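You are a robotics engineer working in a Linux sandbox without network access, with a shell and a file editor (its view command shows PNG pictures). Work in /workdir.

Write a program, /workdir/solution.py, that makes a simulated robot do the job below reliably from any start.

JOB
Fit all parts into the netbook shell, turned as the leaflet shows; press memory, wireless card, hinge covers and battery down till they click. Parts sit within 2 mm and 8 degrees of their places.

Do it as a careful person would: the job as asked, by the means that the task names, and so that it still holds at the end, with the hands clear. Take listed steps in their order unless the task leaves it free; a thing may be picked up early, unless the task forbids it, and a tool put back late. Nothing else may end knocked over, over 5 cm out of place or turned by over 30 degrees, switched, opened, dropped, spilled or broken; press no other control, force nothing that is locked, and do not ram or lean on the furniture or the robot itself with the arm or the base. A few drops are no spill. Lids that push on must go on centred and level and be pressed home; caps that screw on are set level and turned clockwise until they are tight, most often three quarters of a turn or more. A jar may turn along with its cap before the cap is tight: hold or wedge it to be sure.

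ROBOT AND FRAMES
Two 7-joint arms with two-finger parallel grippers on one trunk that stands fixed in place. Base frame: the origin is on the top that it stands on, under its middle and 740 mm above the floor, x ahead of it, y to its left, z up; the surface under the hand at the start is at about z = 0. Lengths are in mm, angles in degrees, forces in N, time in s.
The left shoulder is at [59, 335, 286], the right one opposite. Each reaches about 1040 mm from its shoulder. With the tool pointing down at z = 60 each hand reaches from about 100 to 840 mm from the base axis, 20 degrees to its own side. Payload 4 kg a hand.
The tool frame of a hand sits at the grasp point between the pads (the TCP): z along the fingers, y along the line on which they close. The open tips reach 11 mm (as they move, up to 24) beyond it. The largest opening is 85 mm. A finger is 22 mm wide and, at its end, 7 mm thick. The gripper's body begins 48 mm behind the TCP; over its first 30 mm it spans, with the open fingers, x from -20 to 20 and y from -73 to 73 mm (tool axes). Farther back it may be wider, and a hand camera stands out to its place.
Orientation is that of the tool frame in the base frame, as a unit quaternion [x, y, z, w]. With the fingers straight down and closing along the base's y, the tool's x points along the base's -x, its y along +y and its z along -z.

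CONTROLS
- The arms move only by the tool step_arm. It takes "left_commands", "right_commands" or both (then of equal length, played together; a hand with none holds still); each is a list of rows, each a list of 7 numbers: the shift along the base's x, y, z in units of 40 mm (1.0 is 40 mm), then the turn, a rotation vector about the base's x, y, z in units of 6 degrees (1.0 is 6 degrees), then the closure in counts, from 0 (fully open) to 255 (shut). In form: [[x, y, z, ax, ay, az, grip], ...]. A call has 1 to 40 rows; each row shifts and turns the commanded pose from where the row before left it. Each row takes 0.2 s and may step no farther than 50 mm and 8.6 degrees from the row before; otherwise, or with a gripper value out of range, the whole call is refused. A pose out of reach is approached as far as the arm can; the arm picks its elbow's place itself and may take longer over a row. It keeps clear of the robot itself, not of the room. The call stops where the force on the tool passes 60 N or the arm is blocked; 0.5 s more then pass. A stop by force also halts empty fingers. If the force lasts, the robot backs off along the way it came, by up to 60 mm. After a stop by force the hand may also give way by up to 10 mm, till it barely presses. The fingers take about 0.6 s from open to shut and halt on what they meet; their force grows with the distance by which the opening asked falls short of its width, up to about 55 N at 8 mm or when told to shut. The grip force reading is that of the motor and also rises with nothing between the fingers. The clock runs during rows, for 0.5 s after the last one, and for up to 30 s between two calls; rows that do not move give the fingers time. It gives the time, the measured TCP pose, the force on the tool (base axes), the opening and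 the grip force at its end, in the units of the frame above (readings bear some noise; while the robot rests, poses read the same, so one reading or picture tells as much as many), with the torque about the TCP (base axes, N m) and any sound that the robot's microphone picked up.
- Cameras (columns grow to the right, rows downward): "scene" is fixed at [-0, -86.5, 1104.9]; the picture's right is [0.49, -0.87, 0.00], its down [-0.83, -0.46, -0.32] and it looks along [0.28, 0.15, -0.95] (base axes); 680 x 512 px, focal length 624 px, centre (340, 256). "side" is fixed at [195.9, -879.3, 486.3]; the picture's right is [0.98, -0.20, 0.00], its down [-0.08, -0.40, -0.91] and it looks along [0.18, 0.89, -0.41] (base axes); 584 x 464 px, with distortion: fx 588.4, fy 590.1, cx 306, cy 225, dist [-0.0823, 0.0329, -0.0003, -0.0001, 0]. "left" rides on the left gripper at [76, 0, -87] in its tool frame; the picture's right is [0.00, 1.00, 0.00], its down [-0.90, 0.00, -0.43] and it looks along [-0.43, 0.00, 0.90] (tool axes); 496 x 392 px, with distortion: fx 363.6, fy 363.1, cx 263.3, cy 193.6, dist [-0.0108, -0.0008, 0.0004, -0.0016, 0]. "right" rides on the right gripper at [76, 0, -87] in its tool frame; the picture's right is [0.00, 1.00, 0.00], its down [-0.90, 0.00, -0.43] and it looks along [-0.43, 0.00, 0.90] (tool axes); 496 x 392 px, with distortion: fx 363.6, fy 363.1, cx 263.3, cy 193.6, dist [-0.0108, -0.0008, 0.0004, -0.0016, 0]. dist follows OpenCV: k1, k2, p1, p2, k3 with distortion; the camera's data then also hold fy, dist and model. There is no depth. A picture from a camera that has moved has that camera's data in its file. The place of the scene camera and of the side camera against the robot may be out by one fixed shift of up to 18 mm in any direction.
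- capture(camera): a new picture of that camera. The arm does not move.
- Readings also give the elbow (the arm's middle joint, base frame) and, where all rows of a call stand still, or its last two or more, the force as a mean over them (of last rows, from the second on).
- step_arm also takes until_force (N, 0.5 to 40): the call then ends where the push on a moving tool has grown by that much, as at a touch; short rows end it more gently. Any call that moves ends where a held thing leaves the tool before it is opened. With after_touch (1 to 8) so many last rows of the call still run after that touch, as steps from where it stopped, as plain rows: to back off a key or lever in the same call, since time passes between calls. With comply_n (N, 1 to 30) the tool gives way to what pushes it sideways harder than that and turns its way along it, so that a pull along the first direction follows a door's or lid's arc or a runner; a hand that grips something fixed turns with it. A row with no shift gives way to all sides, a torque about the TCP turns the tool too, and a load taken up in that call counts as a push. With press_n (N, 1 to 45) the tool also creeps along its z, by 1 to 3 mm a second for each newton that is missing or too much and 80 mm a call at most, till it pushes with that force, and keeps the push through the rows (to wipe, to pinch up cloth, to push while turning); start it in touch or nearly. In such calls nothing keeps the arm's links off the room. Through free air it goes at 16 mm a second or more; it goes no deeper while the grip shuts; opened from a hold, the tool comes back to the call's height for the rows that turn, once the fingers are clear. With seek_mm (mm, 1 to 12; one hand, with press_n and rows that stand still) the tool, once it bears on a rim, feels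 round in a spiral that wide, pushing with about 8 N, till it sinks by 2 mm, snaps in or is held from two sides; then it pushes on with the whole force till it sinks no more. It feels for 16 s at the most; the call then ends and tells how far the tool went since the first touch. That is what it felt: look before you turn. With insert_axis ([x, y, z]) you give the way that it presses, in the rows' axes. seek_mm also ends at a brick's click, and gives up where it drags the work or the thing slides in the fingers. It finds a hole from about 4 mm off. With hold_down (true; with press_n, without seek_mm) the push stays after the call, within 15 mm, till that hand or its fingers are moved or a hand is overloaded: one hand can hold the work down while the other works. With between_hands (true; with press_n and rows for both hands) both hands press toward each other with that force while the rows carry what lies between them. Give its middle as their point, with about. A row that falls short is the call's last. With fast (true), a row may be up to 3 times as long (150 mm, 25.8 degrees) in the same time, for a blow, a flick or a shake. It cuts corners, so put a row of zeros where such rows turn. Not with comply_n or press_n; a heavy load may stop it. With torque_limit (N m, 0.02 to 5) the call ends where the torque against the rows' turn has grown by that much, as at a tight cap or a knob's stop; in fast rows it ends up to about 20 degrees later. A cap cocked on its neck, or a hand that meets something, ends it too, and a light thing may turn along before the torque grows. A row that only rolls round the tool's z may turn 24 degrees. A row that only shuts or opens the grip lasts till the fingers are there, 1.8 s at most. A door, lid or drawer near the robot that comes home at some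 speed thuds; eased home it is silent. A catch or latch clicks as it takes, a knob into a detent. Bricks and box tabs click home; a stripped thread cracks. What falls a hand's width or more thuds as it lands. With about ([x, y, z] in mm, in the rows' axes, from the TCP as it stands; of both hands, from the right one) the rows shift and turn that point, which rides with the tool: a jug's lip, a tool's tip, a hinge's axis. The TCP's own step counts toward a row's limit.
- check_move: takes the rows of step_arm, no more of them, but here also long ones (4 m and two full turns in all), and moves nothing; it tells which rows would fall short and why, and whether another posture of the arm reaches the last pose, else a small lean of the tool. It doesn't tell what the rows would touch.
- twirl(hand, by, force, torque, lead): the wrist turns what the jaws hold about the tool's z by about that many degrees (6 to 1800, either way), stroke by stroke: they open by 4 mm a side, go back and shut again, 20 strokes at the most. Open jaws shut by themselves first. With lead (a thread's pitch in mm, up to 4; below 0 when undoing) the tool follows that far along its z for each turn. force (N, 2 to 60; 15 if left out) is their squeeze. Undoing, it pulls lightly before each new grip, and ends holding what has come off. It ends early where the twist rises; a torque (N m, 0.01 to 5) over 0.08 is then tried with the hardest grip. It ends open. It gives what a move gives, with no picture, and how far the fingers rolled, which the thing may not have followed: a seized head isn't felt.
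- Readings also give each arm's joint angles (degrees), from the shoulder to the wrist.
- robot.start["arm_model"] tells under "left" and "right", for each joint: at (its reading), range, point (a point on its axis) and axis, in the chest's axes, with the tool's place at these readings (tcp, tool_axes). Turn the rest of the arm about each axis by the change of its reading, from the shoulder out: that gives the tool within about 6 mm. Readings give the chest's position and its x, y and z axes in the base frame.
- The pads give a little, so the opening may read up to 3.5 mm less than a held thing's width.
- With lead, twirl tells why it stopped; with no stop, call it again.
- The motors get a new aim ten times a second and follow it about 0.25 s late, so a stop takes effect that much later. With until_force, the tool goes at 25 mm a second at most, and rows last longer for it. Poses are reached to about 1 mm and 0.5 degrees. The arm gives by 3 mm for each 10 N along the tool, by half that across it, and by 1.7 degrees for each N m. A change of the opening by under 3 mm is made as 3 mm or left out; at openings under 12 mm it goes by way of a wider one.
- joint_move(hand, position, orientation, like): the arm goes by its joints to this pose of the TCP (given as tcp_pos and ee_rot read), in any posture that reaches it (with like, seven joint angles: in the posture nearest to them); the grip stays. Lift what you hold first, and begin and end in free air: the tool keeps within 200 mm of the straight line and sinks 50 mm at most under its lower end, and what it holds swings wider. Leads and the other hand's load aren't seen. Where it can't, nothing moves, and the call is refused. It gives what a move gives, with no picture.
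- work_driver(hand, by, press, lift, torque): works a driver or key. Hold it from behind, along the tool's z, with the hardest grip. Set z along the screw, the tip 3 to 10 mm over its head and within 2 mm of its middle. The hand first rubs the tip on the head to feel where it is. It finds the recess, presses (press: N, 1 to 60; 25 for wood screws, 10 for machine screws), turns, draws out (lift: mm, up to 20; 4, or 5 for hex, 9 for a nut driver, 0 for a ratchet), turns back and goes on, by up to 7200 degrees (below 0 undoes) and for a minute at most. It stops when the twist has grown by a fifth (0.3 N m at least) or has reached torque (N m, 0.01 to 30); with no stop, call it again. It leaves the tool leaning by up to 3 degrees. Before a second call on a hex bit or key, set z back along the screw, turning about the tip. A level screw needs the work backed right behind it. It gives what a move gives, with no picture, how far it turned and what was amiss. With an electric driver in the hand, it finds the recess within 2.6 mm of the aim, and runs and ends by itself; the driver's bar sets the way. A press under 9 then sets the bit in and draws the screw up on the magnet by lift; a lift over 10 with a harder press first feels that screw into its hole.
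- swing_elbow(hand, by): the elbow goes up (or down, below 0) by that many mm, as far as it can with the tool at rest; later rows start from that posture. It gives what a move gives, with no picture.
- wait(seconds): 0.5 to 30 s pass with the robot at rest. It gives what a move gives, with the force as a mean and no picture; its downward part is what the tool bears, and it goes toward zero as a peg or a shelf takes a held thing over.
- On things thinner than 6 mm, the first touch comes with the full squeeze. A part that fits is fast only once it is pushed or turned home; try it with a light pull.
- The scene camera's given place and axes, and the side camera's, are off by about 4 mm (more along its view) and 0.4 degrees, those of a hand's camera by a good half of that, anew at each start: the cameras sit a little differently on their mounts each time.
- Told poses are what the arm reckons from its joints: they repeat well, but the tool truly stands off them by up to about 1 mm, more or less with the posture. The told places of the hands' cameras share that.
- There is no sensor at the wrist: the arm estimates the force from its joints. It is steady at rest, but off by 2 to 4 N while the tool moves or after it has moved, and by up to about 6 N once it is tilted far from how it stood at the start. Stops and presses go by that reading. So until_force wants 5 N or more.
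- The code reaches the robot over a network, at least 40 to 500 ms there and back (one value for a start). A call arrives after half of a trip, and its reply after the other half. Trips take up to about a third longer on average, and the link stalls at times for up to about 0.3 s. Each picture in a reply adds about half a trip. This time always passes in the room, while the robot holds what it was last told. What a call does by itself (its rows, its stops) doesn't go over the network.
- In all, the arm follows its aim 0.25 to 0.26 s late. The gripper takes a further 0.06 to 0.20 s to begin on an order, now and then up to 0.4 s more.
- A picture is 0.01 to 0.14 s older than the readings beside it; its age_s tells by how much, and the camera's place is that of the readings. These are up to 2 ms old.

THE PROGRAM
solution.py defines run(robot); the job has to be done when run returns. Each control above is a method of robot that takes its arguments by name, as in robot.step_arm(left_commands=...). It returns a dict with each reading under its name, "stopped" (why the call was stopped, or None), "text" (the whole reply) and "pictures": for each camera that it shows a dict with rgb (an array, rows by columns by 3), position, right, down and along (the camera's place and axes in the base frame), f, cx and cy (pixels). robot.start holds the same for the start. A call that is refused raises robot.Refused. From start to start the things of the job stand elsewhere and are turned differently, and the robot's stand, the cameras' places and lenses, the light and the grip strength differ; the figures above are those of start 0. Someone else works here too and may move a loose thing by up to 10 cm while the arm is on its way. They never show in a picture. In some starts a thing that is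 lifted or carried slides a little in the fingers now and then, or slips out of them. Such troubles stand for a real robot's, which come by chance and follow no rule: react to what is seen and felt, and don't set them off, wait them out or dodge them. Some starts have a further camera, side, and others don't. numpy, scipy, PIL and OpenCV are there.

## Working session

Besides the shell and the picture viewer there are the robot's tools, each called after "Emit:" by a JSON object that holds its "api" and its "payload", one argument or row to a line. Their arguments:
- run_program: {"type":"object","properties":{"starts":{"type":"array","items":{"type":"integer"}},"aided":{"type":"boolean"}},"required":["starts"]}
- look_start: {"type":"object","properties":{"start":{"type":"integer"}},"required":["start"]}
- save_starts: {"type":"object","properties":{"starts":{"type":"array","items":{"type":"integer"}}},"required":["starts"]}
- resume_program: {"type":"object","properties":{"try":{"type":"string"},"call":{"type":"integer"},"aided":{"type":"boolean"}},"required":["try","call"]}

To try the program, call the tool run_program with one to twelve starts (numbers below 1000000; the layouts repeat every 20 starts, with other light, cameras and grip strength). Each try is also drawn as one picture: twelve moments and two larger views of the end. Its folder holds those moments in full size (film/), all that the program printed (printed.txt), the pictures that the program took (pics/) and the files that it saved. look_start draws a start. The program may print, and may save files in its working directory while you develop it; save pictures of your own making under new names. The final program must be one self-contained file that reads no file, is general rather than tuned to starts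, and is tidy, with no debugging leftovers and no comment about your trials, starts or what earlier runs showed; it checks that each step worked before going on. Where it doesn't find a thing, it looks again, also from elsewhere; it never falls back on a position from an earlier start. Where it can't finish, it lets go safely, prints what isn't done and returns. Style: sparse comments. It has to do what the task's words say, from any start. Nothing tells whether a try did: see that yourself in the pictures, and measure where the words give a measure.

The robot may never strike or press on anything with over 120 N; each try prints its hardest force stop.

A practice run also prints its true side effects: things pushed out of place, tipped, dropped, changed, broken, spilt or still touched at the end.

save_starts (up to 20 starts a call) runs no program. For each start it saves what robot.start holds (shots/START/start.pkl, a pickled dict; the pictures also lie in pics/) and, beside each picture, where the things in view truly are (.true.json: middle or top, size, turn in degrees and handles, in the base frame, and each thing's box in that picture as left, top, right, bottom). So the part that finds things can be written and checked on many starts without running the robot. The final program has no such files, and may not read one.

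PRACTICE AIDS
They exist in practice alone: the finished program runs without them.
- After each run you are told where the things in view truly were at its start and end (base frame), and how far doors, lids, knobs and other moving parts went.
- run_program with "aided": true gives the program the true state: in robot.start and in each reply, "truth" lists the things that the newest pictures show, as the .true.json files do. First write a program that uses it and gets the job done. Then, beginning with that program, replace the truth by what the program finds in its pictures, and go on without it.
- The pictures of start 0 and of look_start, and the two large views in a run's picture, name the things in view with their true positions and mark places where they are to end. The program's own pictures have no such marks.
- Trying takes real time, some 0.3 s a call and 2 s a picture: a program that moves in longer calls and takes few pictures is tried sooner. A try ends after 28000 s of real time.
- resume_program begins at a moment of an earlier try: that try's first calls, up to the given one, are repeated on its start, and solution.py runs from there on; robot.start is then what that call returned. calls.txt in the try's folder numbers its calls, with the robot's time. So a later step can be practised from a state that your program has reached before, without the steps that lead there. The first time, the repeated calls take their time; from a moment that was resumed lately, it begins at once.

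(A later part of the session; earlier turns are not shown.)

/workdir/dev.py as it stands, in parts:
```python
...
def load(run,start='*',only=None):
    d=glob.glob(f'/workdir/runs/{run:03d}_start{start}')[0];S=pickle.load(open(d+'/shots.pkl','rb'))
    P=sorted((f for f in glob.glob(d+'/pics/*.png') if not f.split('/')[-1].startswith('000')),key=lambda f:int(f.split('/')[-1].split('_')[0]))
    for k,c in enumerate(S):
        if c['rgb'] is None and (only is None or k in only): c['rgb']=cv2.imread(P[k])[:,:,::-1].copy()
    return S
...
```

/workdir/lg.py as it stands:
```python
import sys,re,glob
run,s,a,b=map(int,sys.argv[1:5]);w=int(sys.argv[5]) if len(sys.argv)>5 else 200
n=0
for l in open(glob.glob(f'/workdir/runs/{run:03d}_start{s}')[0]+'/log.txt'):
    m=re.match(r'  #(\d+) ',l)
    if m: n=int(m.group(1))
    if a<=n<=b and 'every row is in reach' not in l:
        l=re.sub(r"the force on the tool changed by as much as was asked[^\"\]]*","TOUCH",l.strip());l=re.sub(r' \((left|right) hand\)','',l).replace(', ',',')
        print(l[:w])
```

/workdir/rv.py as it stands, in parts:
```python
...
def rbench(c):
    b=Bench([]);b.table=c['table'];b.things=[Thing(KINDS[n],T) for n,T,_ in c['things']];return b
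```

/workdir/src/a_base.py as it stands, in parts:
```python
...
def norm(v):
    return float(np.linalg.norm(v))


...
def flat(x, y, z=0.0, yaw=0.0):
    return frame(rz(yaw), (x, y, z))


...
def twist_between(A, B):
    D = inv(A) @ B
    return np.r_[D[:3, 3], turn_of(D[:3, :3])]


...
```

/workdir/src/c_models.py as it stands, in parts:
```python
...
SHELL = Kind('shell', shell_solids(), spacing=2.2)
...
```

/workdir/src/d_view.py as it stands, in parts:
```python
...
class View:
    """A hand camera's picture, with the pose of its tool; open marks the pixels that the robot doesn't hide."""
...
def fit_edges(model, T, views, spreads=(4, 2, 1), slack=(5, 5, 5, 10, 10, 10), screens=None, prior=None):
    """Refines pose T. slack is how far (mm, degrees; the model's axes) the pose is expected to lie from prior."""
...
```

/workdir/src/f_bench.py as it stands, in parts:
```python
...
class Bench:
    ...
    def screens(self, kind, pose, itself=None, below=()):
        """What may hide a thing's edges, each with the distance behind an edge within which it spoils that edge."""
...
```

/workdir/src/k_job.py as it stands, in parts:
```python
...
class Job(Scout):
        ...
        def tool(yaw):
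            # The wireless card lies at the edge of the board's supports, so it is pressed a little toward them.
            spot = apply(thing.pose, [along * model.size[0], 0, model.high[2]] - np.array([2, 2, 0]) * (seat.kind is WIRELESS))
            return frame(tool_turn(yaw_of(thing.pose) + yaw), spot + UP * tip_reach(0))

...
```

```bash
cd /workdir && cat src/f_bench.py src/g_arm.py | tail -c +29501; cat src/h_plan.py
```

```text
# ---------------------------------------------------------------- choosing a grasp and a place to set down

RELEASE = 1.7
LEAST_DEPTH = 4.7


class Grasp:
    """The tool turned by R on a grip, and shifted across it by offset; tips is where they first reach the faces."""

    def __init__(self, kind, grip, R, face, offset):
        self.R, self.width = R, grip.size[1]
        self.x, z = (face @ R[:, ::2] - [offset, 0]).T
        self.x, z = self.x[np.abs(self.x) <= 11], z[np.abs(self.x) <= 11]
        self.usable = len(z) > 0 and abs(self.x.mean()) < 6.5
        if self.usable:
            self.z = z - z.min() + 0.25
            self.tips = frame(R, grip.middle + R @ [offset, 0, z.min() - 0.25])
            self.deepest = min(10.0, self.z.max() + 0.25)
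            self.balance = apply(inv(self.tips), kind.model.middle)[0]
            self.base = grip.cost

    def cost(self, depth):
        held = self.z <= depth
        bite = 2 * (depth - self.z[held].mean()) if held.any() else 0.0
        if bite < 0.9:
            return math.inf
        x = self.x[held]
        return (self.base + 7 / bite + 0.06 * abs(x.mean() - self.balance) + 0.08 * abs(x.mean())
                + 0.04 * max(0.0, 14 - np.ptp(x)))

    def tool(self, depth):
        return backed(self.tips, tip_reach(self.width) - depth)


@functools.lru_cache(maxsize=None)
def grasps_of(kind):
    """Lists of grasps, one list for each way of turning the tool."""
    families = []
    for grip in kind.grips:
        up = UP if abs(grip.axis[2]) < 0.5 else np.array([0.0, 1.0, 0.0])
        u, v = (np.linspace(0.25 - s / 2, s / 2 - 0.25, max(2, round(s / step))) for s, step in zip(grip.size[::2], (1, 0.5)))
        face = (u[:, None, None] * np.cross(grip.axis, up) + v[:, None] * up).reshape(-1, 3)
        for y, pitch in itertools.product((grip.axis, -grip.axis), np.arange(32) * 11.25):
            z = turn(pitch * y) @ -up
            families.append((np.c_[np.cross(y, z), y, z], grip, face))
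    return families


def room(cloud, tips, width, spare, margin, inner):
    """How much further the fingers, opened by spare a side, could go in before they met the cloud."""
    q = (cloud - tips[:3, 3]) @ tips[:3, :3]
    x, y = np.abs(q[:, 0]), np.abs(q[:, 1]) - width / 2
    beyond = y - spare - 7 - margin
    lift = np.where((beyond > 0) | (x > 11 + margin), 13 + np.maximum(beyond, 0) / 0.64, 0)
    return (q[:, 2] + lift)[(y > inner) & (beyond < 23) & (x < 13 + margin)].min(initial=99.0)


class Plan:
    """Take the thing with hand, the tool at grasp in its frame, and bring it to target; seat is None on a detour.
    The fingers stand off by spare before they shut, and touch down with the thing still drop above its target."""

    def __init__(self, cost, hand, family, grasp, width, spare, drop, target, seat):
        self.cost, self.hand, self.family, self.grasp = cost, hand, family, grasp
        self.width, self.spare, self.drop, self.target, self.seat = width, spare, drop, target, seat


class Planner:
    OFFSETS = (0, 2, -2, 4, -4, 6, -6, 9, -9, 12, -12, 14.5, -14.5)

    def __init__(self, bench, hands, thing, penalties):
        self.bench, self.hands, self.thing, self.penalties = bench, hands, thing, penalties
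        self.kind = thing.kind
        self.heights = bench.heights(thing)
        self.around = bench.cloud(thing.middle, self.kind.model.radius + 42, thing)
        self.own = thing.cloud()
        self.families = grasps_of(self.kind)
        self.picks = functools.lru_cache(maxsize=None)(self.picks)
        self.strains = {}

    def rough_tool(self, family, pose):
        R, grip, _ = self.families[family]
        return pose @ backed(frame(R, grip.middle), tip_reach(grip.size[1]))

    def strain(self, hand, T):
        key = hand.side, (T.round(2) + 0.0).tobytes()
        if key not in self.strains:
            self.strains[key] = max(hand.strain(T), hand.strain(backed(T, 30))) + hand.parked + self.penalties[hand]
        return self.strains[key]

    def clear(self, T):
        return self.bench.headroom(self.heights, [T, backed(T, 30), raised(T, 30)], WRIST.cloud).min() > 4

    def picks(self, family):
        """For one way of turning the tool: each grasp with the depth that the fingers reach, their spare and its cost."""
        R, grip, face = self.families[family]
        found = []
        for offset in self.OFFSETS:
            grasp = Grasp(self.kind, grip, R, face, offset)
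            if not grasp.usable:
                continue
            tips = self.thing.pose @ grasp.tips
            for spare, margin, cost in ((4.0, 1.5, 0.0), (2.5, 1.0, 0.7), (1.7, 0.5, 1.6)):
                depth = min(grasp.deepest, room(self.around, tips, grasp.width, spare, margin, -margin) - 0.4,
                            room(self.own, tips, grasp.width, spare, margin, 0.5) - 0.4)
                if grasp.cost(depth) < math.inf:
                    found.append((grasp, depth, spare, cost))
                if depth == grasp.deepest:
                    break
        return found

    def best_grasp(self, family, target, cloud, drop):
        """The cheapest grasp of a family that has room both where the thing lies and at target."""
        best, there = None, {}
        for grasp, depth, spare, cost in self.picks(family):
            if grasp not in there:
                there[grasp] = room(cloud, target @ grasp.tips, grasp.width, RELEASE, 0.6, -0.6) - 0.5
            depth = min(depth, max(there[grasp], min(LEAST_DEPTH, there[grasp] + drop)))
            cost += grasp.cost(depth) + 0.5 * max(0.0, depth - there[grasp])
            if cost < (best[0] if best else math.inf):
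                best = cost, grasp.tool(depth), grasp.width, spare, max(0.0, depth - there[grasp] - 0.5)
        if best and self.clear(self.thing.pose @ best[1]) and self.clear(target @ best[1]):
            return best
        return None

    def choose(self, options, cloud_at, seat):
        best = None
        for cost, hand, family, target in sorted(options, key=lambda option: option[0])[:400]:
            if best and cost + 0.7 >= best.cost:
                break
            found = self.best_grasp(family, target, cloud_at(target), 2.8 if seat else 0.0)
            if found and (not best or cost + found[0] < best.cost):
                best = Plan(cost + found[0], hand, family, *found[1:], target, seat)
        return best

    def takes(self, most_lean):
        """Each hand and family with which the thing is in reach where it lies, and the cost of that."""
        for family in range(len(self.families)):
            T = self.rough_tool(family, self.thing.pose)
            if lean_of(T) < most_lean and abs(T[2, 1]) < 0.62:
                for hand in self.hands:
                    cost = self.strain(hand, T) + lean_of(T) / 15 + self.families[family][1].cost + self.penalties[hand, family]
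                    if cost < math.inf:
                        yield hand, family, cost

    def straight(self, seat):
        """The best plan that takes the thing right to its seat, or None."""
        options, targets = [], seat.poses()
        for hand, family, cost in self.takes(42):
            winding = hand.posture(self.rough_tool(family, self.thing.pose)).winding
            for target in targets:
                if (target[2, :3] @ self.families[family][0][:, 2]) < -0.92:
                    T = self.rough_tool(family, target)
                    more = self.strain(hand, T) + lean_of(T) / 7
                    if more < math.inf:
                        options.append((cost + more + abs(hand.posture(T).winding - winding) / 200, hand, family, target))
        cloud = self.bench.cloud(apply(targets[0], self.kind.model.middle), self.kind.model.radius + 42, self.thing)
        return self.choose(options, lambda target: cloud, seat)

    def outcome(self, family):
        """The cost and the tool's pitch with which the thing is best set down in this grasp, upright if it can be."""
        options = [(math.inf, 0.0)]
        for pitch in np.arange(-3, 5) * 11.25:
            rest, fall = self.kind.resting(self.families[family][0] @ tool_turn(0, pitch)[2])
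            if fall < (24 if rest[2] > 0.9 else 13):
                options.append((25 * (1 - rest[2]) + abs(pitch) / 15 + fall / 5, pitch))
        return min(options)

    def detour(self, seat):
        """The best plan that sets the thing down in a free spot, from where it is easier to fit; or None."""
        goal = seat.poses()[0][:3, 3]
        spots = {hand: free_spots(self.bench, self.heights, self.hands, hand, self.thing, goal) for hand in self.hands}
        takes = []
        for hand, family, cost in self.takes(52):
            more, pitch = self.outcome(family)
            if more < math.inf and spots[hand]:
                takes.append((cost + more + spots[hand][0][0], hand, family, pitch, cost + more))
        options = []
        takes = (take for take in sorted(takes, key=lambda take: take[0])
                 if any(self.clear(self.thing.pose @ pick[0].tool(pick[1])) for pick in self.picks(take[2])[:2]))
        for _, hand, family, pitch, cost in itertools.islice(takes, 12):
            for (more, spot), yaw in itertools.product(spots[hand], range(0, 360, 30)):
                target = lying(self.kind, tool_turn(yaw, pitch) @ self.families[family][0].T, spot)
                more += self.strain(hand, self.rough_tool(family, target)) + 2 * norm(turn_of(
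                    seat.nearest(target)[:3, :3] @ target[:3, :3].T)) / 180
                if more < math.inf:
                    options.append((cost + more, hand, family, target))
        cloud = functools.lru_cache(maxsize=None)(
            lambda x, y: self.bench.cloud(np.array([x, y, 0]), self.kind.model.radius + 42, self.thing))
        return self.choose(options, lambda target: cloud(*apply(target, self.kind.model.middle)[:2].round()), None)


def lying(kind, R, spot):
    """The pose turned by R in which the middle is over spot and the lowest corner level with it."""
    p = spot - R @ kind.model.middle
    p[2] = spot[2] - (kind.model.corners @ R[2]).min()
    return frame(R, p)


def free_spots(bench, heights, hands, hand, thing, goal):
    """A few flat, free spots that hand reaches, each with a cost that is low where the way on to goal is easy."""
    def strain(arm, p):
        span = np.linalg.norm(p + UP * (arm.wrist + 25) - arm.shoulder, axis=-1)
        return (np.maximum(0, span - 560) + np.maximum(0, 380 - span)) / 50 + np.where((span > 700) | (span < 270), 50, 0)

    levels = bench.table + np.array([MAT_THICKNESS, 0.0])
    free = bench.CELL * np.array([ndimage.distance_transform_edt((np.abs(heights - level) < 1) & ~bench.uneven)
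                                  for level in levels])
    p = np.dstack([bench.grid, levels[free.argmax(0)]])
    need = thing.kind.model.radius + 12
    cost = (strain(hand, p) + np.min([strain(arm, p) + strain(arm, goal) for arm in hands], 0) + free.argmax(0)
            + np.maximum(0, need + 70 - free.max(0)) / 30 + np.linalg.norm(p - goal, axis=-1) / 300)
    outlying = (free.argmax(0) == 1) & (np.linalg.norm(p - bench.things[0].middle, axis=-1) > 300)
    cost[outlying | (free.max(0) < need) | (np.linalg.norm(p - thing.middle, axis=-1) < 30)] = math.inf
    spots = []
    while len(spots) < 4 and cost.min() < 50:
        ij = np.unravel_index(cost.argmin(), cost.shape)
        spots.append((cost[ij], p[ij]))
        cost[np.linalg.norm(p - p[ij], axis=-1) < 70] = math.inf
    return spots
```

```bash
cd /workdir && cat brief.py rv.py spy.py body.py; python brief.py 15 9 385 470 x
```

```text
# brief.py run start a b : compact log
import sys,re,subprocess
out=subprocess.run(['python','lg.py',*sys.argv[1:5],'400'],capture_output=True,text=True).stdout
for l in out.split('\n'):
    if l.startswith(('free','base','shell')) and len(sys.argv)<6: continue
    if re.match(r'#\d+ t\d+ (step|swin)',l):
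        if 'TOUCH' not in l and 'heard' not in l and 'press_n' not in l and not re.search(r'step . 1 g',l): continue
        l=re.sub(r' q \[.*?\]| t\d+ step|\{.*?\}','',l);l=re.sub(r'\["stopped in row \d+: TOUCH"\]','TOUCH',l)
    l=re.sub(r'np.float64|array','',l);l=re.sub(r'(\.\d\d)\d+',r'\1',l);l=re.sub(r'\s+',' ',l)
    print(l[:135])
from fake import *
def rviews(run,st,pick=lambda c:True,final=True):
    S=load(run,st,only=());idx=[k for k,c in enumerate(S) if pick(c)];S=load(run,st,only=set(idx));V=[]
    for k in idx:
        c=S[k];m,g=(S[-1] if final else c)['cal'][c['hand']];v=View(c,c['hand'],m,c['width'] or 85,g,c.get('balls',np.array([[59,y,z,48] for y in(335,-335) for z in range(30,300,30)])));v.g=g;v.tag=c['tag'];v.c_=c;v.k=k;V.append(v)
    return V,S
def rbench(c):
    b=Bench([]);b.table=c['table'];b.things=[Thing(KINDS[n],T) for n,T,_ in c['things']];return b

import pickle, time
class Spy:
    """dev only: logs calls and keeps pictures"""
    def __init__(s, robot):
        s.r = robot; s.start = robot.start; s.Refused = robot.Refused; s.shots = []; s.n = 0; s.tag = ''; s.job = None; s.last = robot.start
        s.log = open('log.txt', 'w'); s.t0 = time.time()
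    def note(s, *a):
        with np.printoptions(precision=2, suppress=True, linewidth=250): print(*a, file=s.log, flush=True)
    def save(s): pickle.dump(s.shots, open('shots.pkl', 'wb'))
    def __getattr__(s, name):
        def call(**kw):
            s.n += 1
            try: r = getattr(s.r, name)(**kw)
            except s.Refused as e:
                s.note('  #%d %s REFUSED %s' % (s.n, name, e)); raise
            if name == 'capture':
                h = kw['camera']; c = dict(r['pictures'][h]); c['rgb'] = None
                if s.job: c.update(things=[(t.kind.name, t.pose, bool(t.seat)) for t in s.job.bench.things], cal={a.side: (a.mount, a.gain) for a in s.job.hands}, hold=[(a.held.kind.name, a.hold) for a in s.job.hands if a.held], table=s.job.bench.table, joints={a.side: a.joints for a in s.job.hands})
                c.update(tag=s.tag, hand=h, n=s.n, truth=r.get('truth'), width=s.last.get(h + '_grip_width'))
                s.shots.append(c); len(s.shots) % 20 or s.save(); s.note('  #%d pic %d %s %s' % (s.n, len(s.shots) - 1, h, s.tag))
            elif name == 'check_move': s.note('  #%d check' % s.n, r['text'].replace('\n', ' | ')[:400])
            else:
                s.last = r; h = kw.get('hand') or ('left' if 'left_commands' in kw else 'right')
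                extra = [l for l in r['text'].split('\n') if not l.startswith(('left_', 'right_', 'chest', 't:', 'left joints', 'right joints'))]
                rows = kw.get(h + '_commands', [])
                s.note('  #%d t%.0f %s %s' % (s.n, r['t'], name[:4], h[0]), len(rows), 'g%s' % (rows[-1][6] if rows else ''), r[h + '_tcp_pos'], 'F', r[h + '_force'], 'w', r[h + '_grip_width'], r[h + '_finger_force'],
                       'q', [round(q) for q in r[h + '_joint angles']], {k: v for k, v in kw.items() if 'commands' not in k} or '', extra or '')
            return r
        return call
SPY = None
def note(*a):
    if SPY is None or a[0] is None: return
    a = list(a)
    if len(a) == 3 and isinstance(a[1], Fit): a = [a[0], 's%.2f n%d' % (a[1].score, a[1].count), twist_between(a[2], a[1].pose)]
    SPY.note(*a)
def tag(t):
    if SPY: SPY.tag = t
import traceback
def run(robot):
    global SPY
    SPY=robot=Spy(robot)
    job=robot.job=Job(robot)
    try: job.work()
    except Exception as error: note(traceback.format_exc());print('EXC',repr(error))
    try: job.withdraw()
    except Exception as error: note(traceback.format_exc());print('EXC',repr(error))
    print(job.undone() or 'done');robot.save()
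#385 pic 96 right hover
in hand s0.27 n27 [-0.04 0.03 -0.02 0. 0.01 -0. ]
free s0.29 n27 [-0.37 0.13 -0.3 0.31 1.17 -0. ]
shell s0.71 n500 [-0.03 0.08 -0.12 0.01 -0. -0.03]
off [ 0.38 0.12 -0.45] [0.4 0.14 0.47]
#387 pic 97 right hover
in hand s0.27 n27 [-0.22 0.09 0.03 0. 0.01 -0. ]
free s0.29 n27 [-0.21 0.08 0.51 0.45 1.7 -0. ]
shell s0.68 n500 [ 0.11 0.11 -0.08 0.01 0.01 -0.01]
off [-0.34 -0.65 -0.03] [0.35 0.69 0.06]
#389 pic 98 right hover
in hand s0.25 n27 [ 0.01 0.02 -0.03 -0. 0.01 -0. ]
free s0.27 n27 [-0.39 0.12 -0.28 0.41 1.55 -0. ]
shell s0.69 n500 [-0.15 -0.16 0.07 -0.02 -0.02 0.03]
off [0.18 0.4 0.04] [0.2 0.42 0.05]
#390 r 7 g229 [339.6,-90.5,51.3] F [-0.5,-1.0,2.1] w 9.9 32.8 TOUCH
down 1.13 [ 0.42 -0.11 1.14] [1. 0.3 3.3]
#393 r 1 g229 [339.9,-90.9,45.3] F [1.1,0.4,3.6] w 9.9 9.7
#394 r 1 g212 [339.9,-91.0,45.3] F [1.4,0.6,2.8] w 15.0 0.0
#395 r 1 g212 [340.0,-90.9,45.3] F [1.5,0.6,2.9] w 15.0 0.0
#399 pic 99 right check drive buffer
#402 pic 100 right check drive buffer
shell s0.68 n1000 [-0.21 0.05 0.27 0.01 0.02 -0.05]
sits drive buffer s0.79 n105 [ 0.12 0.1 -0.35 -0.37 -0.44 -0.35]
==== FILL main board
#407 pic 101 left inspect main board
#410 pic 102 left inspect main board
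#413 pic 103 left inspect main board
study main board 3 ('main board',([477.89,323.8 , 19.16]),8,'c0.64 e0.59 q1.18')
touch up fan s0.63 n701 [ 0.29 0.24 0.18 -0.06 0.03 -0.2 ]
PLAN main board ('left',0,(3.6),34.8,4.0,0.0,'seat',([ 3. ,-24. , 25.66]),8,0)
#417 pic 104 left pregrasp
touch up main board s0.57 n2000 [ 0.07 -0.1 0.07 -0.03 -0.03 0.03]
touch up main board s0.60 n500 [ 0.11 -0.09 0.06 -0.02 -0.04 -0.02]
at grasp [ 0.49 0.03 -0.34 -0.05 0.22 -0.09]
#421 l 1 g175 [455.2,331.7,36.4] F [-1.0,0.9,1.8] w 34.7 61.4
#422 l 1 g175 [455.3,331.8,36.3] F [-2.0,2.1,1.9] w 34.7 61.1
#426 pic 105 left carry
in hand s0.50 n500 [-0.01 -0.01 0. 0.03 -0.01 0.47]
free s0.51 n500 [ 0. -0.01 0.01 0.01 -0.02 0.46]
shell s0.56 n293 [-0.06 0.94 0.06 -0.02 -0.01 0.17]
#428 pic 106 left hover
in hand s0.51 n500 [ 0.02 -0.01 0.06 0.01 -0.13 0.45]
free s0.51 n500 [ 0. -0.01 0.05 0.01 -0.1 0.46]
shell s0.45 n237 [ 0.15 0.22 -0.49 0.02 -0.02 0.04]
off [0.59 0.63 0.2 ] [1.1 0.94 0.37]
#430 pic 107 left hover
in hand s0.50 n500 [ 0.01 -0. 0.02 0.03 -0.02 0.45]
free s0.51 n500 [ 0. -0.01 0.02 0.03 -0.04 0.46]
shell s0.51 n240 [ 0.37 -0.82 -1.02 0.02 -0.06 0.06]
off [-0.18 0.33 1.63] [0.26 0.39 1.88]
#432 pic 108 left hover
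in hand s0.50 n500 [-0. -0. 0.07 0.03 0.04 0.43]
free s0.50 n500 [-0.03 -0. 0.11 -0. 0.03 0.45]
shell s0.50 n242 [-0.05 0.09 -0.12 -0.05 0.06 0.02]
off [ 0.32 -0.43 -0.32] [0.46 0.53 0.82]
#434 pic 109 left hover
in hand s0.51 n500 [ 0.01 -0. 0.08 0.02 -0.02 0.43]
free s0.52 n500 [-0.02 -0. 0.12 -0.01 0. 0.43]
shell s0.51 n243 [ 0.01 0.07 -0.17 0.01 -0. -0. ]
off [ 0.15 0.02 -0.04] [0.26 0.09 0.07]
#435 l 6 g175 [374.2,48.6,45.1] F [0.5,1.2,0.5] w 34.7 60.9 TOUCH
#436 l 6 g175 [373.8,49.1,45.2] F [-0.3,0.3,2.1] w 34.7 61.6 TOUCH
down 7.46 [0.45 0.06 7.47] [-0.3 0.3 2.1]
#439 pic 110 left hover
in hand s0.50 n500 [ 0. -0.01 0.1 0.04 -0.13 0.37]
free s0.50 n500 [-0. -0. 0.1 0.02 -0.06 0.39]
shell s0.51 n249 [ 0.36 -0.13 0.07 -0.02 -0. -0.01]
off [-0.07 0.22 0.05] [0.1 0.23 0.16]
#440 l 6 g175 [374.2,48.3,45.3] F [-1.5,0.9,1.8] w 34.7 61.8 TOUCH
down 7.71 [ 0.9 -0.69 7.71] [-1.5 0.9 1.8]
#441 l 3 g175 [371.8,51.7,39.3] F [-0.9,1.8,2.7] w 34.7 61.6 ['the left tool went since the first touch: [-2.1,2.6,-5.9]','stopped in r
sought 1.71 [-1.5 2.71 1.71] [-0.9 1.8 2.7]
#444 pic 111 left hover
in hand s0.51 n500 [ 0.09 0.03 0.21 0.15 -0.28 0.28]
free s0.50 n500 [ 0.11 0.02 0.22 0.12 -0.19 0.27]
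shell s0.37 n238 [ 0.41 0.41 -0.05 0.02 0.02 -0.09]
off [-0.37 0.87 -0.23] [0.76 1.08 0.4 ]
#446 pic 112 left hover
in hand s0.51 n500 [ 0.08 0.03 0.2 0.15 -0.29 0.27]
free s0.51 n500 [ 0.06 0.01 0.25 0.11 -0.24 0.25]
shell s0.41 n239 [ 0.06 -0.17 -0.26 0.01 0.01 -0.03]
off [ 0.15 -0.05 0.74] [0.51 0.26 1.06]
#448 pic 113 left hover
in hand s0.50 n500 [ 0.1 0.03 0.18 0.16 -0.38 0.26]
free s0.49 n500 [ 0.07 0.01 0.25 0.12 -0.38 0.25]
shell s0.40 n234 [ 0.12 -0.11 -0.22 -0. 0. -0.03]
off [ 0.24 -0.46 0.26] [0.71 0.71 0.55]
#450 pic 114 left hover
in hand s0.49 n500 [ 0.14 0.02 0.19 0.17 -0.54 0.25]
free s0.49 n500 [ 0.11 0.01 0.24 0.12 -0.49 0.24]
shell s0.40 n239 [ 0.01 -0.13 -0.17 -0. 0. 0.05]
off [0.35 0.4 0.38] [0.37 0.43 0.73]
#452 pic 115 left hover
in hand s0.51 n500 [ 0.15 0.02 0.21 0.15 -0.69 0.23]
free s0.52 n500 [ 0.13 0.01 0.27 0.1 -0.64 0.23]
shell s0.41 n238 [-0.21 -0.01 -0.01 -0.01 -0. 0.07]
off [ 0.59 -0.23 0.41] [0.68 0.29 0.69]
#454 pic 116 left hover
in hand s0.50 n500 [ 0.16 0.02 0.24 0.18 -0.7 0.22]
free s0.51 n500 [ 0.15 0.01 0.29 0.1 -0.66 0.22]
shell s0.38 n246 [ 0.3 0.22 0.11 -0. -0. -0.08]
off [-0.46 -0.06 0.14] [0.5 0.1 0.5]
#455 l 6 g175 [373.7,47.6,45.4] F [-0.3,0.5,1.5] w 34.7 61.9 TOUCH
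down 8.19 [-0.03 -0.29 8.19] [-0.3 0.5 1.5]
#456 l 3 g175 [371.7,51.2,39.2] F [0.1,-0.1,1.6] w 34.7 62.2 ['the left tool went since the first touch: [-1.7,3.4,-5.9]','stopped in r
sought 1.99 [-2.03 3.31 1.99] [ 0.1 -0.1 1.6]
PUT ASIDE
#461 pic 117 left set down
in hand s0.48 n500 [ 0.2 0.06 0.54 0.36 -1.1 0.07]
free s0.47 n500 [ 0.15 0.05 0.69 0.19 -1.05 0.04]
#464 l 1 g175 [454.8,332.6,35.6] F [-1.0,0.9,1.3] w 34.7 61.6
#465 l 1 g141 [454.8,332.5,35.6] F [-0.9,0.8,1.4] w 37.7 0.0
#466 l 1 g141 [454.7,332.5,35.6] F [-1.0,0.8,1.4] w 37.7 0.0
#470 pic 118 left inspect main board
```

```bash
cd /workdir && cat ov.py fake.py | head -80; sed -n 1,200p dev.py | head -90
```

```text
# ov.py run start pics... : whole pictures with the outlines of shell and held thing (as after the picture)
from rv import *
run,st=int(sys.argv[1]),int(sys.argv[2]);ks=[int(k) for k in sys.argv[3:]]
S=load(run,st,only=set(ks));ims=[]
for k in ks:
    c=S[k];m,g=c['cal'][c['hand']];v=View(c,c['hand'],m,c['width'] or 85,g);n=S[min(k+1,len(S)-1)]
    im=cv2.resize(v.rgb[:,:,::-1],None,fx=2,fy=2,interpolation=cv2.INTER_CUBIC)
    def dots(model,T,col,scr):
        for uv in Outline(v,model,T,3,scr,most=3000).uv: cv2.circle(im,tuple((uv*2+.5).round().astype(int)),1,col,-1)
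    dots(SHELL.model,n['things'][0][1],(0,0,255),())
    if c['hold']: h=(n['hold'] or c['hold'])[0];dots(KINDS[h[0]].model,v.tool@h[1],(255,0,255),own_fingers(v))
    ims.append(cv2.rotate(im,cv2.ROTATE_180))
cv2.imwrite('v/ov.png',np.hstack(ims))
from sv import *
import dev
dev.note=lambda *a:None;dev.tag=lambda t:None
KINDS={k.name:k for k in globals().values() if isinstance(k,Kind)}
class Fake:
    class Refused(Exception): pass
    def __init__(s,st):
        s.start=pickle.load(open(f'/workdir/shots/{st}/start.pkl','rb'));s.ch={h:Chain(s.start,h) for h in('left','right')}
        s.q={h:np.array(s.start[h+'_joint angles']) for h in s.ch};s.T={h:s.ch[h].place(s.q[h])[2] for h in s.ch};s.t=0;s.lo=np.full(7,999.);s.hi=-s.lo;s.w={h:85.2 for h in s.ch}
    def reply(s):
        r={'stopped':None,'text':''}
        for h in s.ch:
            P,A,T=s.ch[h].place(s.q[h]);r.update({h+'_tcp_pos':T[:3,3],h+'_ee_rot':Rotation.from_matrix(T[:3,:3]).as_quat(),h+'_force':[0,0,0],h+'_grip_width':s.w[h],h+'_joint angles':s.q[h],h+'_elbow':P[3]})
        return r
    def check_move(s,**k): s.t+=.4;return {'text':'ok'}
    def step_arm(s,**k):
        h='left' if 'left_commands' in k else 'right';s.t+=.9
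        for r in k[h+'_commands']:
            r=np.array(r);assert norm(r[:3])*40<=50 and norm(r[3:6])*6<=8.6,r
            s.T[h]=frame(turn(r[3:6]*6)@s.T[h][:3,:3],s.T[h][:3,3]+r[:3]*40);s.q[h]=s.ch[h].follow(s.q[h],s.T[h]);s.t+=.2;s.lo=np.minimum(s.lo,s.q[h]);s.hi=np.maximum(s.hi,s.q[h]);s.w[h]=85.2-r[6]/3
        return s.reply()
    def joint_move(s,hand,position,orientation,like):
        q=np.array(like,float);T=frame(Rotation.from_quat(orientation).as_matrix(),position);c=s.ch[hand];A=c.place(q)[2]
        for k in np.linspace(0,1,20): q=c.follow(q,nudged(A,k*twist_between(A,T)))
        dev_=[c.place(s.q[hand]+k*(q-s.q[hand]))[2][:3,3]-position for k in np.linspace(0,1,21)]
        if os.environ.get('JM'): print('jm',hand,s.q[hand].round(),q.round(),np.round(dev_).min(0),np.round(dev_).max(0))
        s.q[hand]=q;s.T[hand]=T;s.t+=3;return s.reply()
    def swing_elbow(s,hand,by):
        c=s.ch[hand];q=s.q[hand];z0=c.place(q)[0][3,2];s.t+=1.5
        for it in range(60):
            P,A,T=c.place(q);n=np.linalg.svd(np.vstack([np.cross(A,T[:3,3]-P).T/300,A.T]))[2][-1]
            q2=max((c.follow(q+d*3*n,s.T[hand]) for d in(-1,1)),key=lambda q:c.place(q)[0][3,2]);z=c.place(q2)[0][3,2]
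            if z<=P[3,2] or z>z0+by or np.abs(q2).max()>174: break
            q=q2
        s.q[hand]=q;return s.reply()
def setup(st):
    r=Fake(st);j=Job(r);b=j.bench
    hull,b.table,th=pickle.load(open(f'/workdir/v/bench{st}.pkl','rb'))
    b.things=[Thing(KINDS[n],T) for n,T in th];j.shell.thing=b.things[0];b.place_wall(b.things[0].pose);b.hull=np.maximum(b.barred,hull)
    for h in j.hands: h.look=lambda h=h:type('V',(),{'camera':h.pose@MOUNT,'side':h.side})()
    for h in j.hands: h.peek(20)
    return r,j
FAILS=collections.Counter()
_f=Arm.foresees
def foresees(self,stops):
    joints, others = self.joints, self.other.chain.balls(self.other.joints)[4:]
    least = np.minimum(0, self.chain.margins(joints, others) - 2)
    for T in sum(self.legs(stops), []):
        joints = self.chain.follow(joints, T);m=self.chain.margins(joints, others)-least
        if (m<0).any(): FAILS[(['q%dlo'%k for k in range(1,8)]+['q%dhi'%k for k in range(1,8)]+['stand','other'])[m.argmin()]]+=1;return False
    return True
Arm.foresees=foresees
import sys,glob,pickle,json,time
sys.path.insert(0,'/workdir')
from geo import tile,ortho,proj,tri,onz
for f in sorted(glob.glob('/workdir/src/*.py')):
    exec(compile(open(f).read(),f,'exec'))
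np.set_printoptions(precision=2,suppress=True,linewidth=170)
def load(run,start='*',only=None):
    d=glob.glob(f'/workdir/runs/{run:03d}_start{start}')[0];S=pickle.load(open(d+'/shots.pkl','rb'))
    P=sorted((f for f in glob.glob(d+'/pics/*.png') if not f.split('/')[-1].startswith('000')),key=lambda f:int(f.split('/')[-1].split('_')[0]))
    for k,c in enumerate(S):
        if c['rgb'] is None and (only is None or k in only): c['rgb']=cv2.imread(P[k])[:,:,::-1].copy()
    return S
def draw(view,items,scale=3,crop=None,screens=None,rot=True):
    im=cv2.resize(view.rgb[:,:,::-1],None,fx=scale,fy=scale,interpolation=cv2.INTER_CUBIC);pts=[]
    for model,T in items:
        o=Outline(view,model,T,3,screens(view) if screens else (),most=3000)
        if not len(o.points): continue
        off,w,J=o.match(T,1.2);pts.append(o.uv)
        for uv,ww in zip(o.uv,w/np.where(o.crease,.5,1)):
            p=((uv+.5)*scale-.5)*8
            cv2.circle(im,(int(p[0]),int(p[1])),8,(0,255,0) if ww>.4 else (255,0,255),-1,cv2.LINE_AA,3)
    if crop and pts:
        p=np.vstack(pts);c=(p.min(0)+p.max(0))/2*scale;r=max((p.max(0)-p.min(0)).max()*scale*.62,20)
        f=crop/2/r;im=cv2.warpAffine(im,np.array([[f,0,crop/2-f*c[0]],[0,f,crop/2-f*c[1]]]),(crop,crop),flags=cv2.INTER_LINEAR)
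    elif crop: im=cv2.resize(im,(crop,crop))
    return cv2.rotate(im,cv2.ROTATE_180) if rot else im
def shape_fit(build,par,free,obs,spreads=(3,2,1.2,.8,.8),sig=None,screens=None,pprior=3.0,verbose=True):
    """obs: list of [view,T]; each view gets its own pose with prior sig about its T."""
    par=dict(par);p0=dict(par);Ts=[T for v,T in obs];sig=np.diag(1/np.square(sig if sig is not None else [.7,.7,.7,.15,.15,.15]))
    V=lambda p:np.vstack([s.points for s in build(p)])
    for sp in spreads:
        m=Model(build(par),1.5);v0=V(par);D=np.stack([(V({**par,k:par[k]+.01})-v0)/.01 for k in free],-1)
        outs=[Outline(v,m,T,round(2*sp+1),screens(v) if screens else (),most=1500) for (v,_),T in zip(obs,Ts)]
        n=len(free);dp=np.zeros(n)
        for it in range(3):
            N=n+6*len(obs);H=np.zeros((N,N));b=np.zeros(N);H[:n,:n]+=np.eye(n)/pprior**2;b[:n]-=(dp+np.array([par[k]-p0[k] for k in free]))/pprior**2;res=[]
            for j,o in enumerate(outs):
                s=slice(n+6*j,n+6*j+6);H[s,s]+=sig;b[s]+=sig@twist_between(Ts[j],obs[j][1])
                if not len(o.points): continue
                e=m.ends[o.index];a=m.share[o.index][:,:,None];dP=D[e[:,0]]*(1-a)+D[e[:,1]]*a
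                o.points=m.edge_points[o.index]+dP@dp
                off,w,J=o.match(Ts[j],sp);Jp=np.einsum('nk,nkp->np',J[:,:3],dP);res.append(off[w>.3]);w=w/sp**2
                A=np.c_[Jp,J];idx=np.r_[:n,n+6*j:n+6*j+6];H[np.ix_(idx,idx)]+=A.T@(A*w[:,None]);b[idx]+=A.T@(off*w)
            x=np.linalg.solve(H,b);dp+=x[:n];Ts=[nudged(T,x[n+6*j:n+6*j+6]) for j,T in enumerate(Ts)]
        for k,d in zip(free,dp):par[k]+=d
    sd=np.sqrt(np.diag(np.linalg.inv(H)))[:n]
    if verbose:print('rms %.2f'%np.concatenate(res).std(),' '.join('%s=%.2f(%.2f)'%(k,par[k],s) for k,s in zip(free,sd)))
    return par,Ts
def handeye(views,Ts,mount=None,kin=(.4,.4,.4,.06,.06,.06)):
    """views with fitted object poses Ts -> mount, object pose"""
    from scipy.optimize import least_squares
    CO=[inv(v.camera)@T for v,T in zip(views,Ts)]
    def f(x):
        X=nudged(MOUNT,x[:6]);O=nudged(Ts[0],x[6:])
        return np.r_[np.concatenate([twist_between(v.tool,O@inv(c)@inv(X))/kin for v,c in zip(views,CO)]),x[:6]/[3,3,3,.3,.3,.3]]
    r=least_squares(f,np.zeros(12),loss='soft_l1');x=r.x
    return nudged(MOUNT,x[:6]),nudged(Ts[0],x[6:]),(r.fun[:-6].reshape(-1,6)*kin)
```

```bash
cd /workdir && cat src/i_find.py; grep -n "^shell" runs/015_start9/log.txt | head -70 | awk '{$1=$1};1' | cut -c1-90 | tail -62 | head -45
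```

```text
# ---------------------------------------------------------------- finding the shell and the mat; calibrating a camera

def own_fingers(view):
    return [(fingers(round(view.width)), view.tool, 1.0)]


def mosaic(bench, views, height, layer_of):
    """Per cell of the bench: the mean of what the views show there at this height, or 0."""
    points = np.dstack([bench.grid, np.full(bench.SHAPE, bench.table + height)])
    total, count = np.zeros(bench.SHAPE), np.zeros(bench.SHAPE)
    for view in views:
        values, shown = view.pick(layer_of(view), points)
        total += shown * values
        count += shown
    return total / np.maximum(count, 1)


def bluish(rgb):
    return rgb[..., 1:].mean(-1) > 1.35 * rgb[..., 0] + 3


def blue_map(bench, views):
    return mosaic(bench, views, MAT_THICKNESS, lambda view: 2.0 * bluish(view.image) - 1)


def best_match(bench, values, pattern, yaws):
    """Where values are 1 on a pattern's first area and -1 on its second; a score of 2 is a perfect match."""
    half = round(260 / bench.CELL)
    spots = bench.CELL * (np.moveaxis(np.indices((2 * half + 1,) * 2), 0, -1) - half)
    best = -math.inf, None
    for yaw in yaws:
        high, low = pattern(*np.moveaxis(spots @ rz(yaw)[:2, :2], -1, 0))
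        score = cv2.filter2D(values.astype(np.float32), -1, high / high.sum() - low / low.sum(), borderType=cv2.BORDER_CONSTANT)
        ij = np.unravel_index(score.argmax(), score.shape)
        if score[ij] > best[0]:
            best = score[ij], flat(*bench.grid[ij], bench.table, yaw)
    return best


def guess_shell(bench, views):
    """Where a gap in the blue is most like the shell's outline."""
    def outline(x, y):
        beyond = np.maximum(np.abs(x) - SHELL.model.high[0], np.abs(y) - SHELL.model.high[1])
        return (beyond > 3) & (beyond < 25), beyond < -3

    return raised(best_match(bench, blue_map(bench, views), outline, range(-180, 0, 5))[1], MAT_THICKNESS)


def fit_shell(guess, views):
    """The better fit of the shell's two ways round."""
    return max((fit_edges(SHELL.model, guess @ flat(0, 0, 0, yaw), views, (8, 5, 3, 1.5, 1), (8, 8, 2, 0.1, 0.1, 4),
                          own_fingers) for yaw in (0, 180)), key=lambda fit: fit.score)


def find_mat(bench, views, shell):
    blue = ndimage.binary_opening(blue_map(bench, views) > 0, iterations=2)
    labels = ndimage.label(ndimage.binary_dilation(blue, iterations=3))[0] * blue
    near = blue & (np.linalg.norm(bench.grid - shell[:2, 3], axis=-1) < 200)
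    cells = bench.grid[labels == np.bincount(labels[near]).argmax()]
    middle, size, yaw = cv2.minAreaRect(cells.astype(np.float32))
    pose = flat(*middle, bench.table, yaw + 90 * (size[0] < size[1]))
    if pose[:2, 1] @ shell[:2, 1] < 0:
        pose = pose @ flat(0, 0, 0, 180)
    return fit_edges(MAT.model, pose, views, (8, 4, 2, 1), (8, 8, 0.01, 0.01, 0.01, 2), own_fingers).pose


def white_balance(views):
    """The gain that gives the mat its usual colour."""
    colours = np.array([view.rgb[::4, ::4] for view in views], float).reshape(-1, 3)
    colours = colours[bluish(colours) & (colours[:, 2] > 50)]
    return COLOURS[STUFFS.index('mat')] / np.median(colours, 0) if len(colours) > 300 else 1.0


PADS = Model(pad_solids(85.1), 1.5)


def calibrate(views, shell):
    """Where the camera sits on its tool, from pictures of the shell and of the open finger pads; and the shell's pose."""
    fits = [fit_edges(SHELL.model, shell, [view], (7, 4, 2, 1), (4, 4, 4, 0.3, 0.3, 0.5), own_fingers) for view in views]
    seen = [(view.tool, inv(view.camera) @ fit.pose) for view, fit in zip(views, fits) if fit.score > 0.35]
    starts = itertools.product((-3, 3), (-2.5, 2.5), (-7, -3.5, 0, 3.5, 7))
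    view, pads = max(((view, fit_edges(PADS, nudged(view.tool, [*start, 0, 0, 0]), [view], (8, 5, 3, 1.5, 1), (3, 3, 3, 0.3, 0.3, 0.3)))
                      for start, view in zip(starts, itertools.cycle(views[:3]))), key=lambda pair: pair[1].score)
    pads = inv(view.camera) @ pads.pose

    def misfit(x):
        mount, place = nudged(MOUNT, x[:6]), nudged(shell, x[6:])
        errors = [twist_between(tool, place @ inv(mount @ T)) / [0.3, 0.3, 0.3, 0.05, 0.05, 0.05] for tool, T in seen]
        return np.concatenate(errors + [x[:6] / [3, 3, 3, 0.3, 0.3, 0.3], x[6:] / 30, (mount @ pads)[:3, 3] / [0.5, 0.2, 0.15]])

    r = least_squares(misfit, np.zeros(12), loss='soft_l1')
    note('calib', r.x, r.fun[-3:], [round(f.score, 2) for f in fits], np.abs(r.fun[:-15]).max())
    return nudged(MOUNT, r.x[:6]), nudged(shell, r.x[6:])
272:shell s0.73 n500 [ 0.11 -0.6 0. 0.01 0.03 0.03]
277:shell s0.67 n488 [ 0.04 -0.14 0.11 -0. -0.01 -0.03]
283:shell s0.68 n485 [-0.08 0.01 0.09 0. -0. 0.01]
297:shell s0.69 n1000 [-0.16 0.1 -0.13 -0. 0.01 0.03]
330:shell s0.77 n500 [ 0.02 0.81 0.28 0.02 -0. -0.1 ]
335:shell s0.72 n500 [ 0.1 0.14 -0.06 0.01 0.03 0.03]
341:shell s0.73 n500 [ 0.06 -0.47 0.11 -0.03 -0.02 -0.02]
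347:shell s0.72 n500 [-0.03 0.13 -0.25 0.02 0.02 0. ]
353:shell s0.72 n500 [-0.02 -0.11 0.11 -0.01 0. -0.02]
368:shell s0.68 n1000 [-0.08 -0.06 -0.01 -0.03 0.02 0.07]
402:shell s0.68 n500 [-0.01 0.57 0.03 0.05 -0.02 -0.06]
407:shell s0.60 n500 [-0.03 -0.05 -0.21 0.03 0. 0.05]
413:shell s0.60 n500 [-0.21 -0.37 -0.01 -0.01 -0.01 0.01]
428:shell s0.66 n1000 [ 0.09 0.14 0.15 -0.04 0.02 -0.01]
467:shell s0.66 n500 [-0.2 0.34 -0.07 0.01 -0. -0.01]
472:shell s0.67 n500 [ 0.28 -0.34 -0.03 0.03 0. 0.01]
478:shell s0.68 n500 [ 0.03 0.15 0.12 0.01 0.01 -0.01]
492:shell s0.66 n1000 [-0.28 0.13 -0.16 -0.04 -0.02 -0.01]
523:shell s0.70 n500 [ 0.42 -0.75 0.28 -0. -0.03 0.01]
528:shell s0.67 n500 [ 0.05 0.23 0.04 -0.02 0.01 0.02]
534:shell s0.69 n500 [-0.14 0.21 0.23 0.02 0. -0. ]
540:shell s0.68 n500 [ 0.23 -0.42 -0.2 -0.01 -0. 0. ]
555:shell s0.67 n1000 [-0.36 -0.13 -0.1 -0.01 0.05 -0. ]
587:shell s0.77 n500 [ 0.21 0.68 0.08 0.02 -0.04 -0.02]
592:shell s0.71 n500 [-0.13 -0.16 -0.07 -0.03 0. 0.02]
598:shell s0.71 n500 [-0.03 0.08 -0.12 0.01 -0. -0.03]
604:shell s0.68 n500 [ 0.11 0.11 -0.08 0.01 0.01 -0.01]
610:shell s0.69 n500 [-0.15 -0.16 0.07 -0.02 -0.02 0.03]
626:shell s0.68 n1000 [-0.21 0.05 0.27 0.01 0.02 -0.05]
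661:shell s0.56 n293 [-0.06 0.94 0.06 -0.02 -0.01 0.17]
666:shell s0.45 n237 [ 0.15 0.22 -0.49 0.02 -0.02 0.04]
672:shell s0.51 n240 [ 0.37 -0.82 -1.02 0.02 -0.06 0.06]
678:shell s0.50 n242 [-0.05 0.09 -0.12 -0.05 0.06 0.02]
684:shell s0.51 n243 [ 0.01 0.07 -0.17 0.01 -0. -0. ]
694:shell s0.51 n249 [ 0.36 -0.13 0.07 -0.02 -0. -0.01]
705:shell s0.37 n238 [ 0.41 0.41 -0.05 0.02 0.02 -0.09]
711:shell s0.41 n239 [ 0.06 -0.17 -0.26 0.01 0.01 -0.03]
717:shell s0.40 n234 [ 0.12 -0.11 -0.22 -0. 0. -0.03]
723:shell s0.40 n239 [ 0.01 -0.13 -0.17 -0. 0. 0.05]
729:shell s0.41 n238 [-0.21 -0.01 -0.01 -0.01 -0. 0.07]
735:shell s0.38 n246 [ 0.3 0.22 0.11 -0. -0. -0.08]
785:shell s0.50 n491 [-3.09 -0.27 -0.52 0. -0.02 -0.17]
790:shell s0.43 n338 [-0.13 -0.35 0.21 0.06 0.06 0.04]
796:shell s0.44 n344 [ 0.35 -0.05 -0.08 -0.01 -0.03 -0.02]
802:shell s0.43 n341 [-0.3 0.08 -0.06 0.01 0.01 0.05]
```

```bash
cd /workdir && export OMP_NUM_THREADS=1 OPENBLAS_NUM_THREADS=1 && cat > m20.py <<'EOF'
from rv import *
run,st=int(sys.argv[1]),int(sys.argv[2]);ks=[int(k) for k in sys.argv[3:]]
S=load(run,st,only=set(ks))
T0=S[ks[0]+1]['things'][0][1]
for k in ks:
    c=S[k];m,g=c['cal'][c['hand']];v=View(c,c['hand'],m,c['width'] or 85,g);b=rbench(c)
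    if c['hold']:
        h=c['hold'][0]
        th=min((t for t in b.things if t.kind.name==h[0]),key=lambda t:0 if not [x for x in c['things'] if x[1] is t.pose][0][2] else 1)
        th.pose=v.tool@h[1]
    res=[]
    for dx,dy in itertools.product((-3,0,3),(-3,0,3)):
        T=T0@flat(dx,dy)
        f=fit_edges(SHELL.model,T,[v],(3,1.5,1),(4,4,0.3,0.1,0.1,2),b.screens(SHELL,T,b.things[0]),T)
        res.append((f.score,f.count,twist_between(T0,f.pose)))
    res.sort(key=lambda r:-r[0]);print(k,c['tag'],c['hand'],'was',twist_between(T0,S[k+1]['things'][0][1])[[0,1,2,5]])
    last=None
    for s,n,t in res:
        if last is None or norm(t-last)>.5: print('     %.2f %d'%(s,n),t[[0,1,2,5]])
        last=t
EOF
python m20.py 15 9 100 105 106 107 109 110 111
```

```text
100 check drive buffer right was [0. 0. 0. 0.]
     0.72 500 [-0.14 -0.   -0.   -0.02]
105 carry left was [-0.06  0.94  0.06  0.17]
     0.64 365 [-0.08 -2.1   0.19  0.2 ]
     0.53 290 [-0.06  0.91  0.02  0.16]
     0.49 392 [ 3.07 -2.08  0.19  0.2 ]
     0.48 240 [-0.13  4.03  0.02  0.25]
     0.47 341 [-3.91 -2.07  0.22  0.22]
     0.43 339 [ 3.13  0.82 -0.02  0.11]
     0.37 290 [-3.82  0.84 -0.01  0.13]
     0.36 270 [ 3.08  3.92 -0.04  0.15]
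     0.31 224 [-4.2   4.24  0.04  0.43]
106 hover left was [ 0.09  1.16 -0.43  0.21]
     0.65 252 [-0.06 -1.79 -0.01  0.18]
     0.48 280 [-1.55 -1.82 -0.03  0.15]
     0.47 284 [ 2.7  -1.85 -0.06  0.14]
     0.46 245 [-0.09  1.4   0.04  0.18]
     0.35 270 [-1.67  1.43  0.    0.23]
     0.35 228 [ 1.51  1.4  -0.02  0.2 ]
     0.21 300 [-1.09  4.22 -0.01 -0.2 ]
     0.19 316 [ 2.72  4.27 -0.01 -0.15]
107 hover left was [ 0.46  0.34 -1.44  0.27]
     0.64 247 [-0.14 -2.21 -0.    0.13]
     0.52 234 [ 2.38 -2.22 -0.03  0.12]
     0.50 270 [-1.58 -2.21 -0.01  0.12]
     0.49 234 [-0.09  1.03 -0.05  0.2 ]
     0.40 207 [1.58 1.05 0.01 0.18]
     0.38 257 [-1.67  1.04  0.01  0.17]
     0.21 311 [-0.97  3.7  -0.02 -0.31]
     0.18 311 [ 3.41  3.72 -0.04 -0.26]
109 hover left was [ 0.42  0.49 -1.73  0.29]
     0.64 257 [-0.12 -1.93 -0.02  0.15]
     0.51 259 [-1.57 -1.95 -0.04  0.14]
     0.48 240 [ 2.02 -1.96 -0.07  0.14]
     0.43 257 [-0.22  1.34  0.01  0.22]
     0.35 263 [-1.72  1.35  0.01  0.23]
     0.32 250 [1.56 1.36 0.   0.24]
     0.27 311 [ 0.28  4.13 -0.02 -0.17]
     0.22 305 [-0.85  3.8  -0.09 -0.43]
     0.18 308 [ 1.76  4.21 -0.09 -0.08]
110 hover left was [ 0.78  0.37 -1.66  0.28]
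     0.63 247 [ 0.36 -2.1   0.01  0.15]
     0.50 263 [-1.12 -2.13 -0.02  0.13]
     0.50 244 [ 1.9  -2.14 -0.08  0.15]
     0.46 242 [ 0.34  1.1  -0.08  0.22]
     0.36 262 [-1.24  1.16  0.    0.22]
     0.35 232 [ 1.95  1.14 -0.01  0.21]
     0.28 294 [ 0.78  3.93 -0.1  -0.13]
     0.27 286 [ 1.56  3.78 -0.15 -0.24]
     0.21 315 [-0.61  3.85 -0.08 -0.23]
111 hover left was [ 1.19  0.79 -1.71  0.19]
     0.56 264 [-3.34 -1.69 -0.07  0.05]
     0.54 276 [-1.25 -1.66 -0.08  0.06]
     0.45 265 [ 2.6  -1.67 -0.02  0.03]
     0.34 297 [-3.41  1.51 -0.06  0.08]
     0.32 311 [-1.33  1.58 -0.05  0.13]
     0.26 299 [ 2.43  1.64 -0.    0.14]
```

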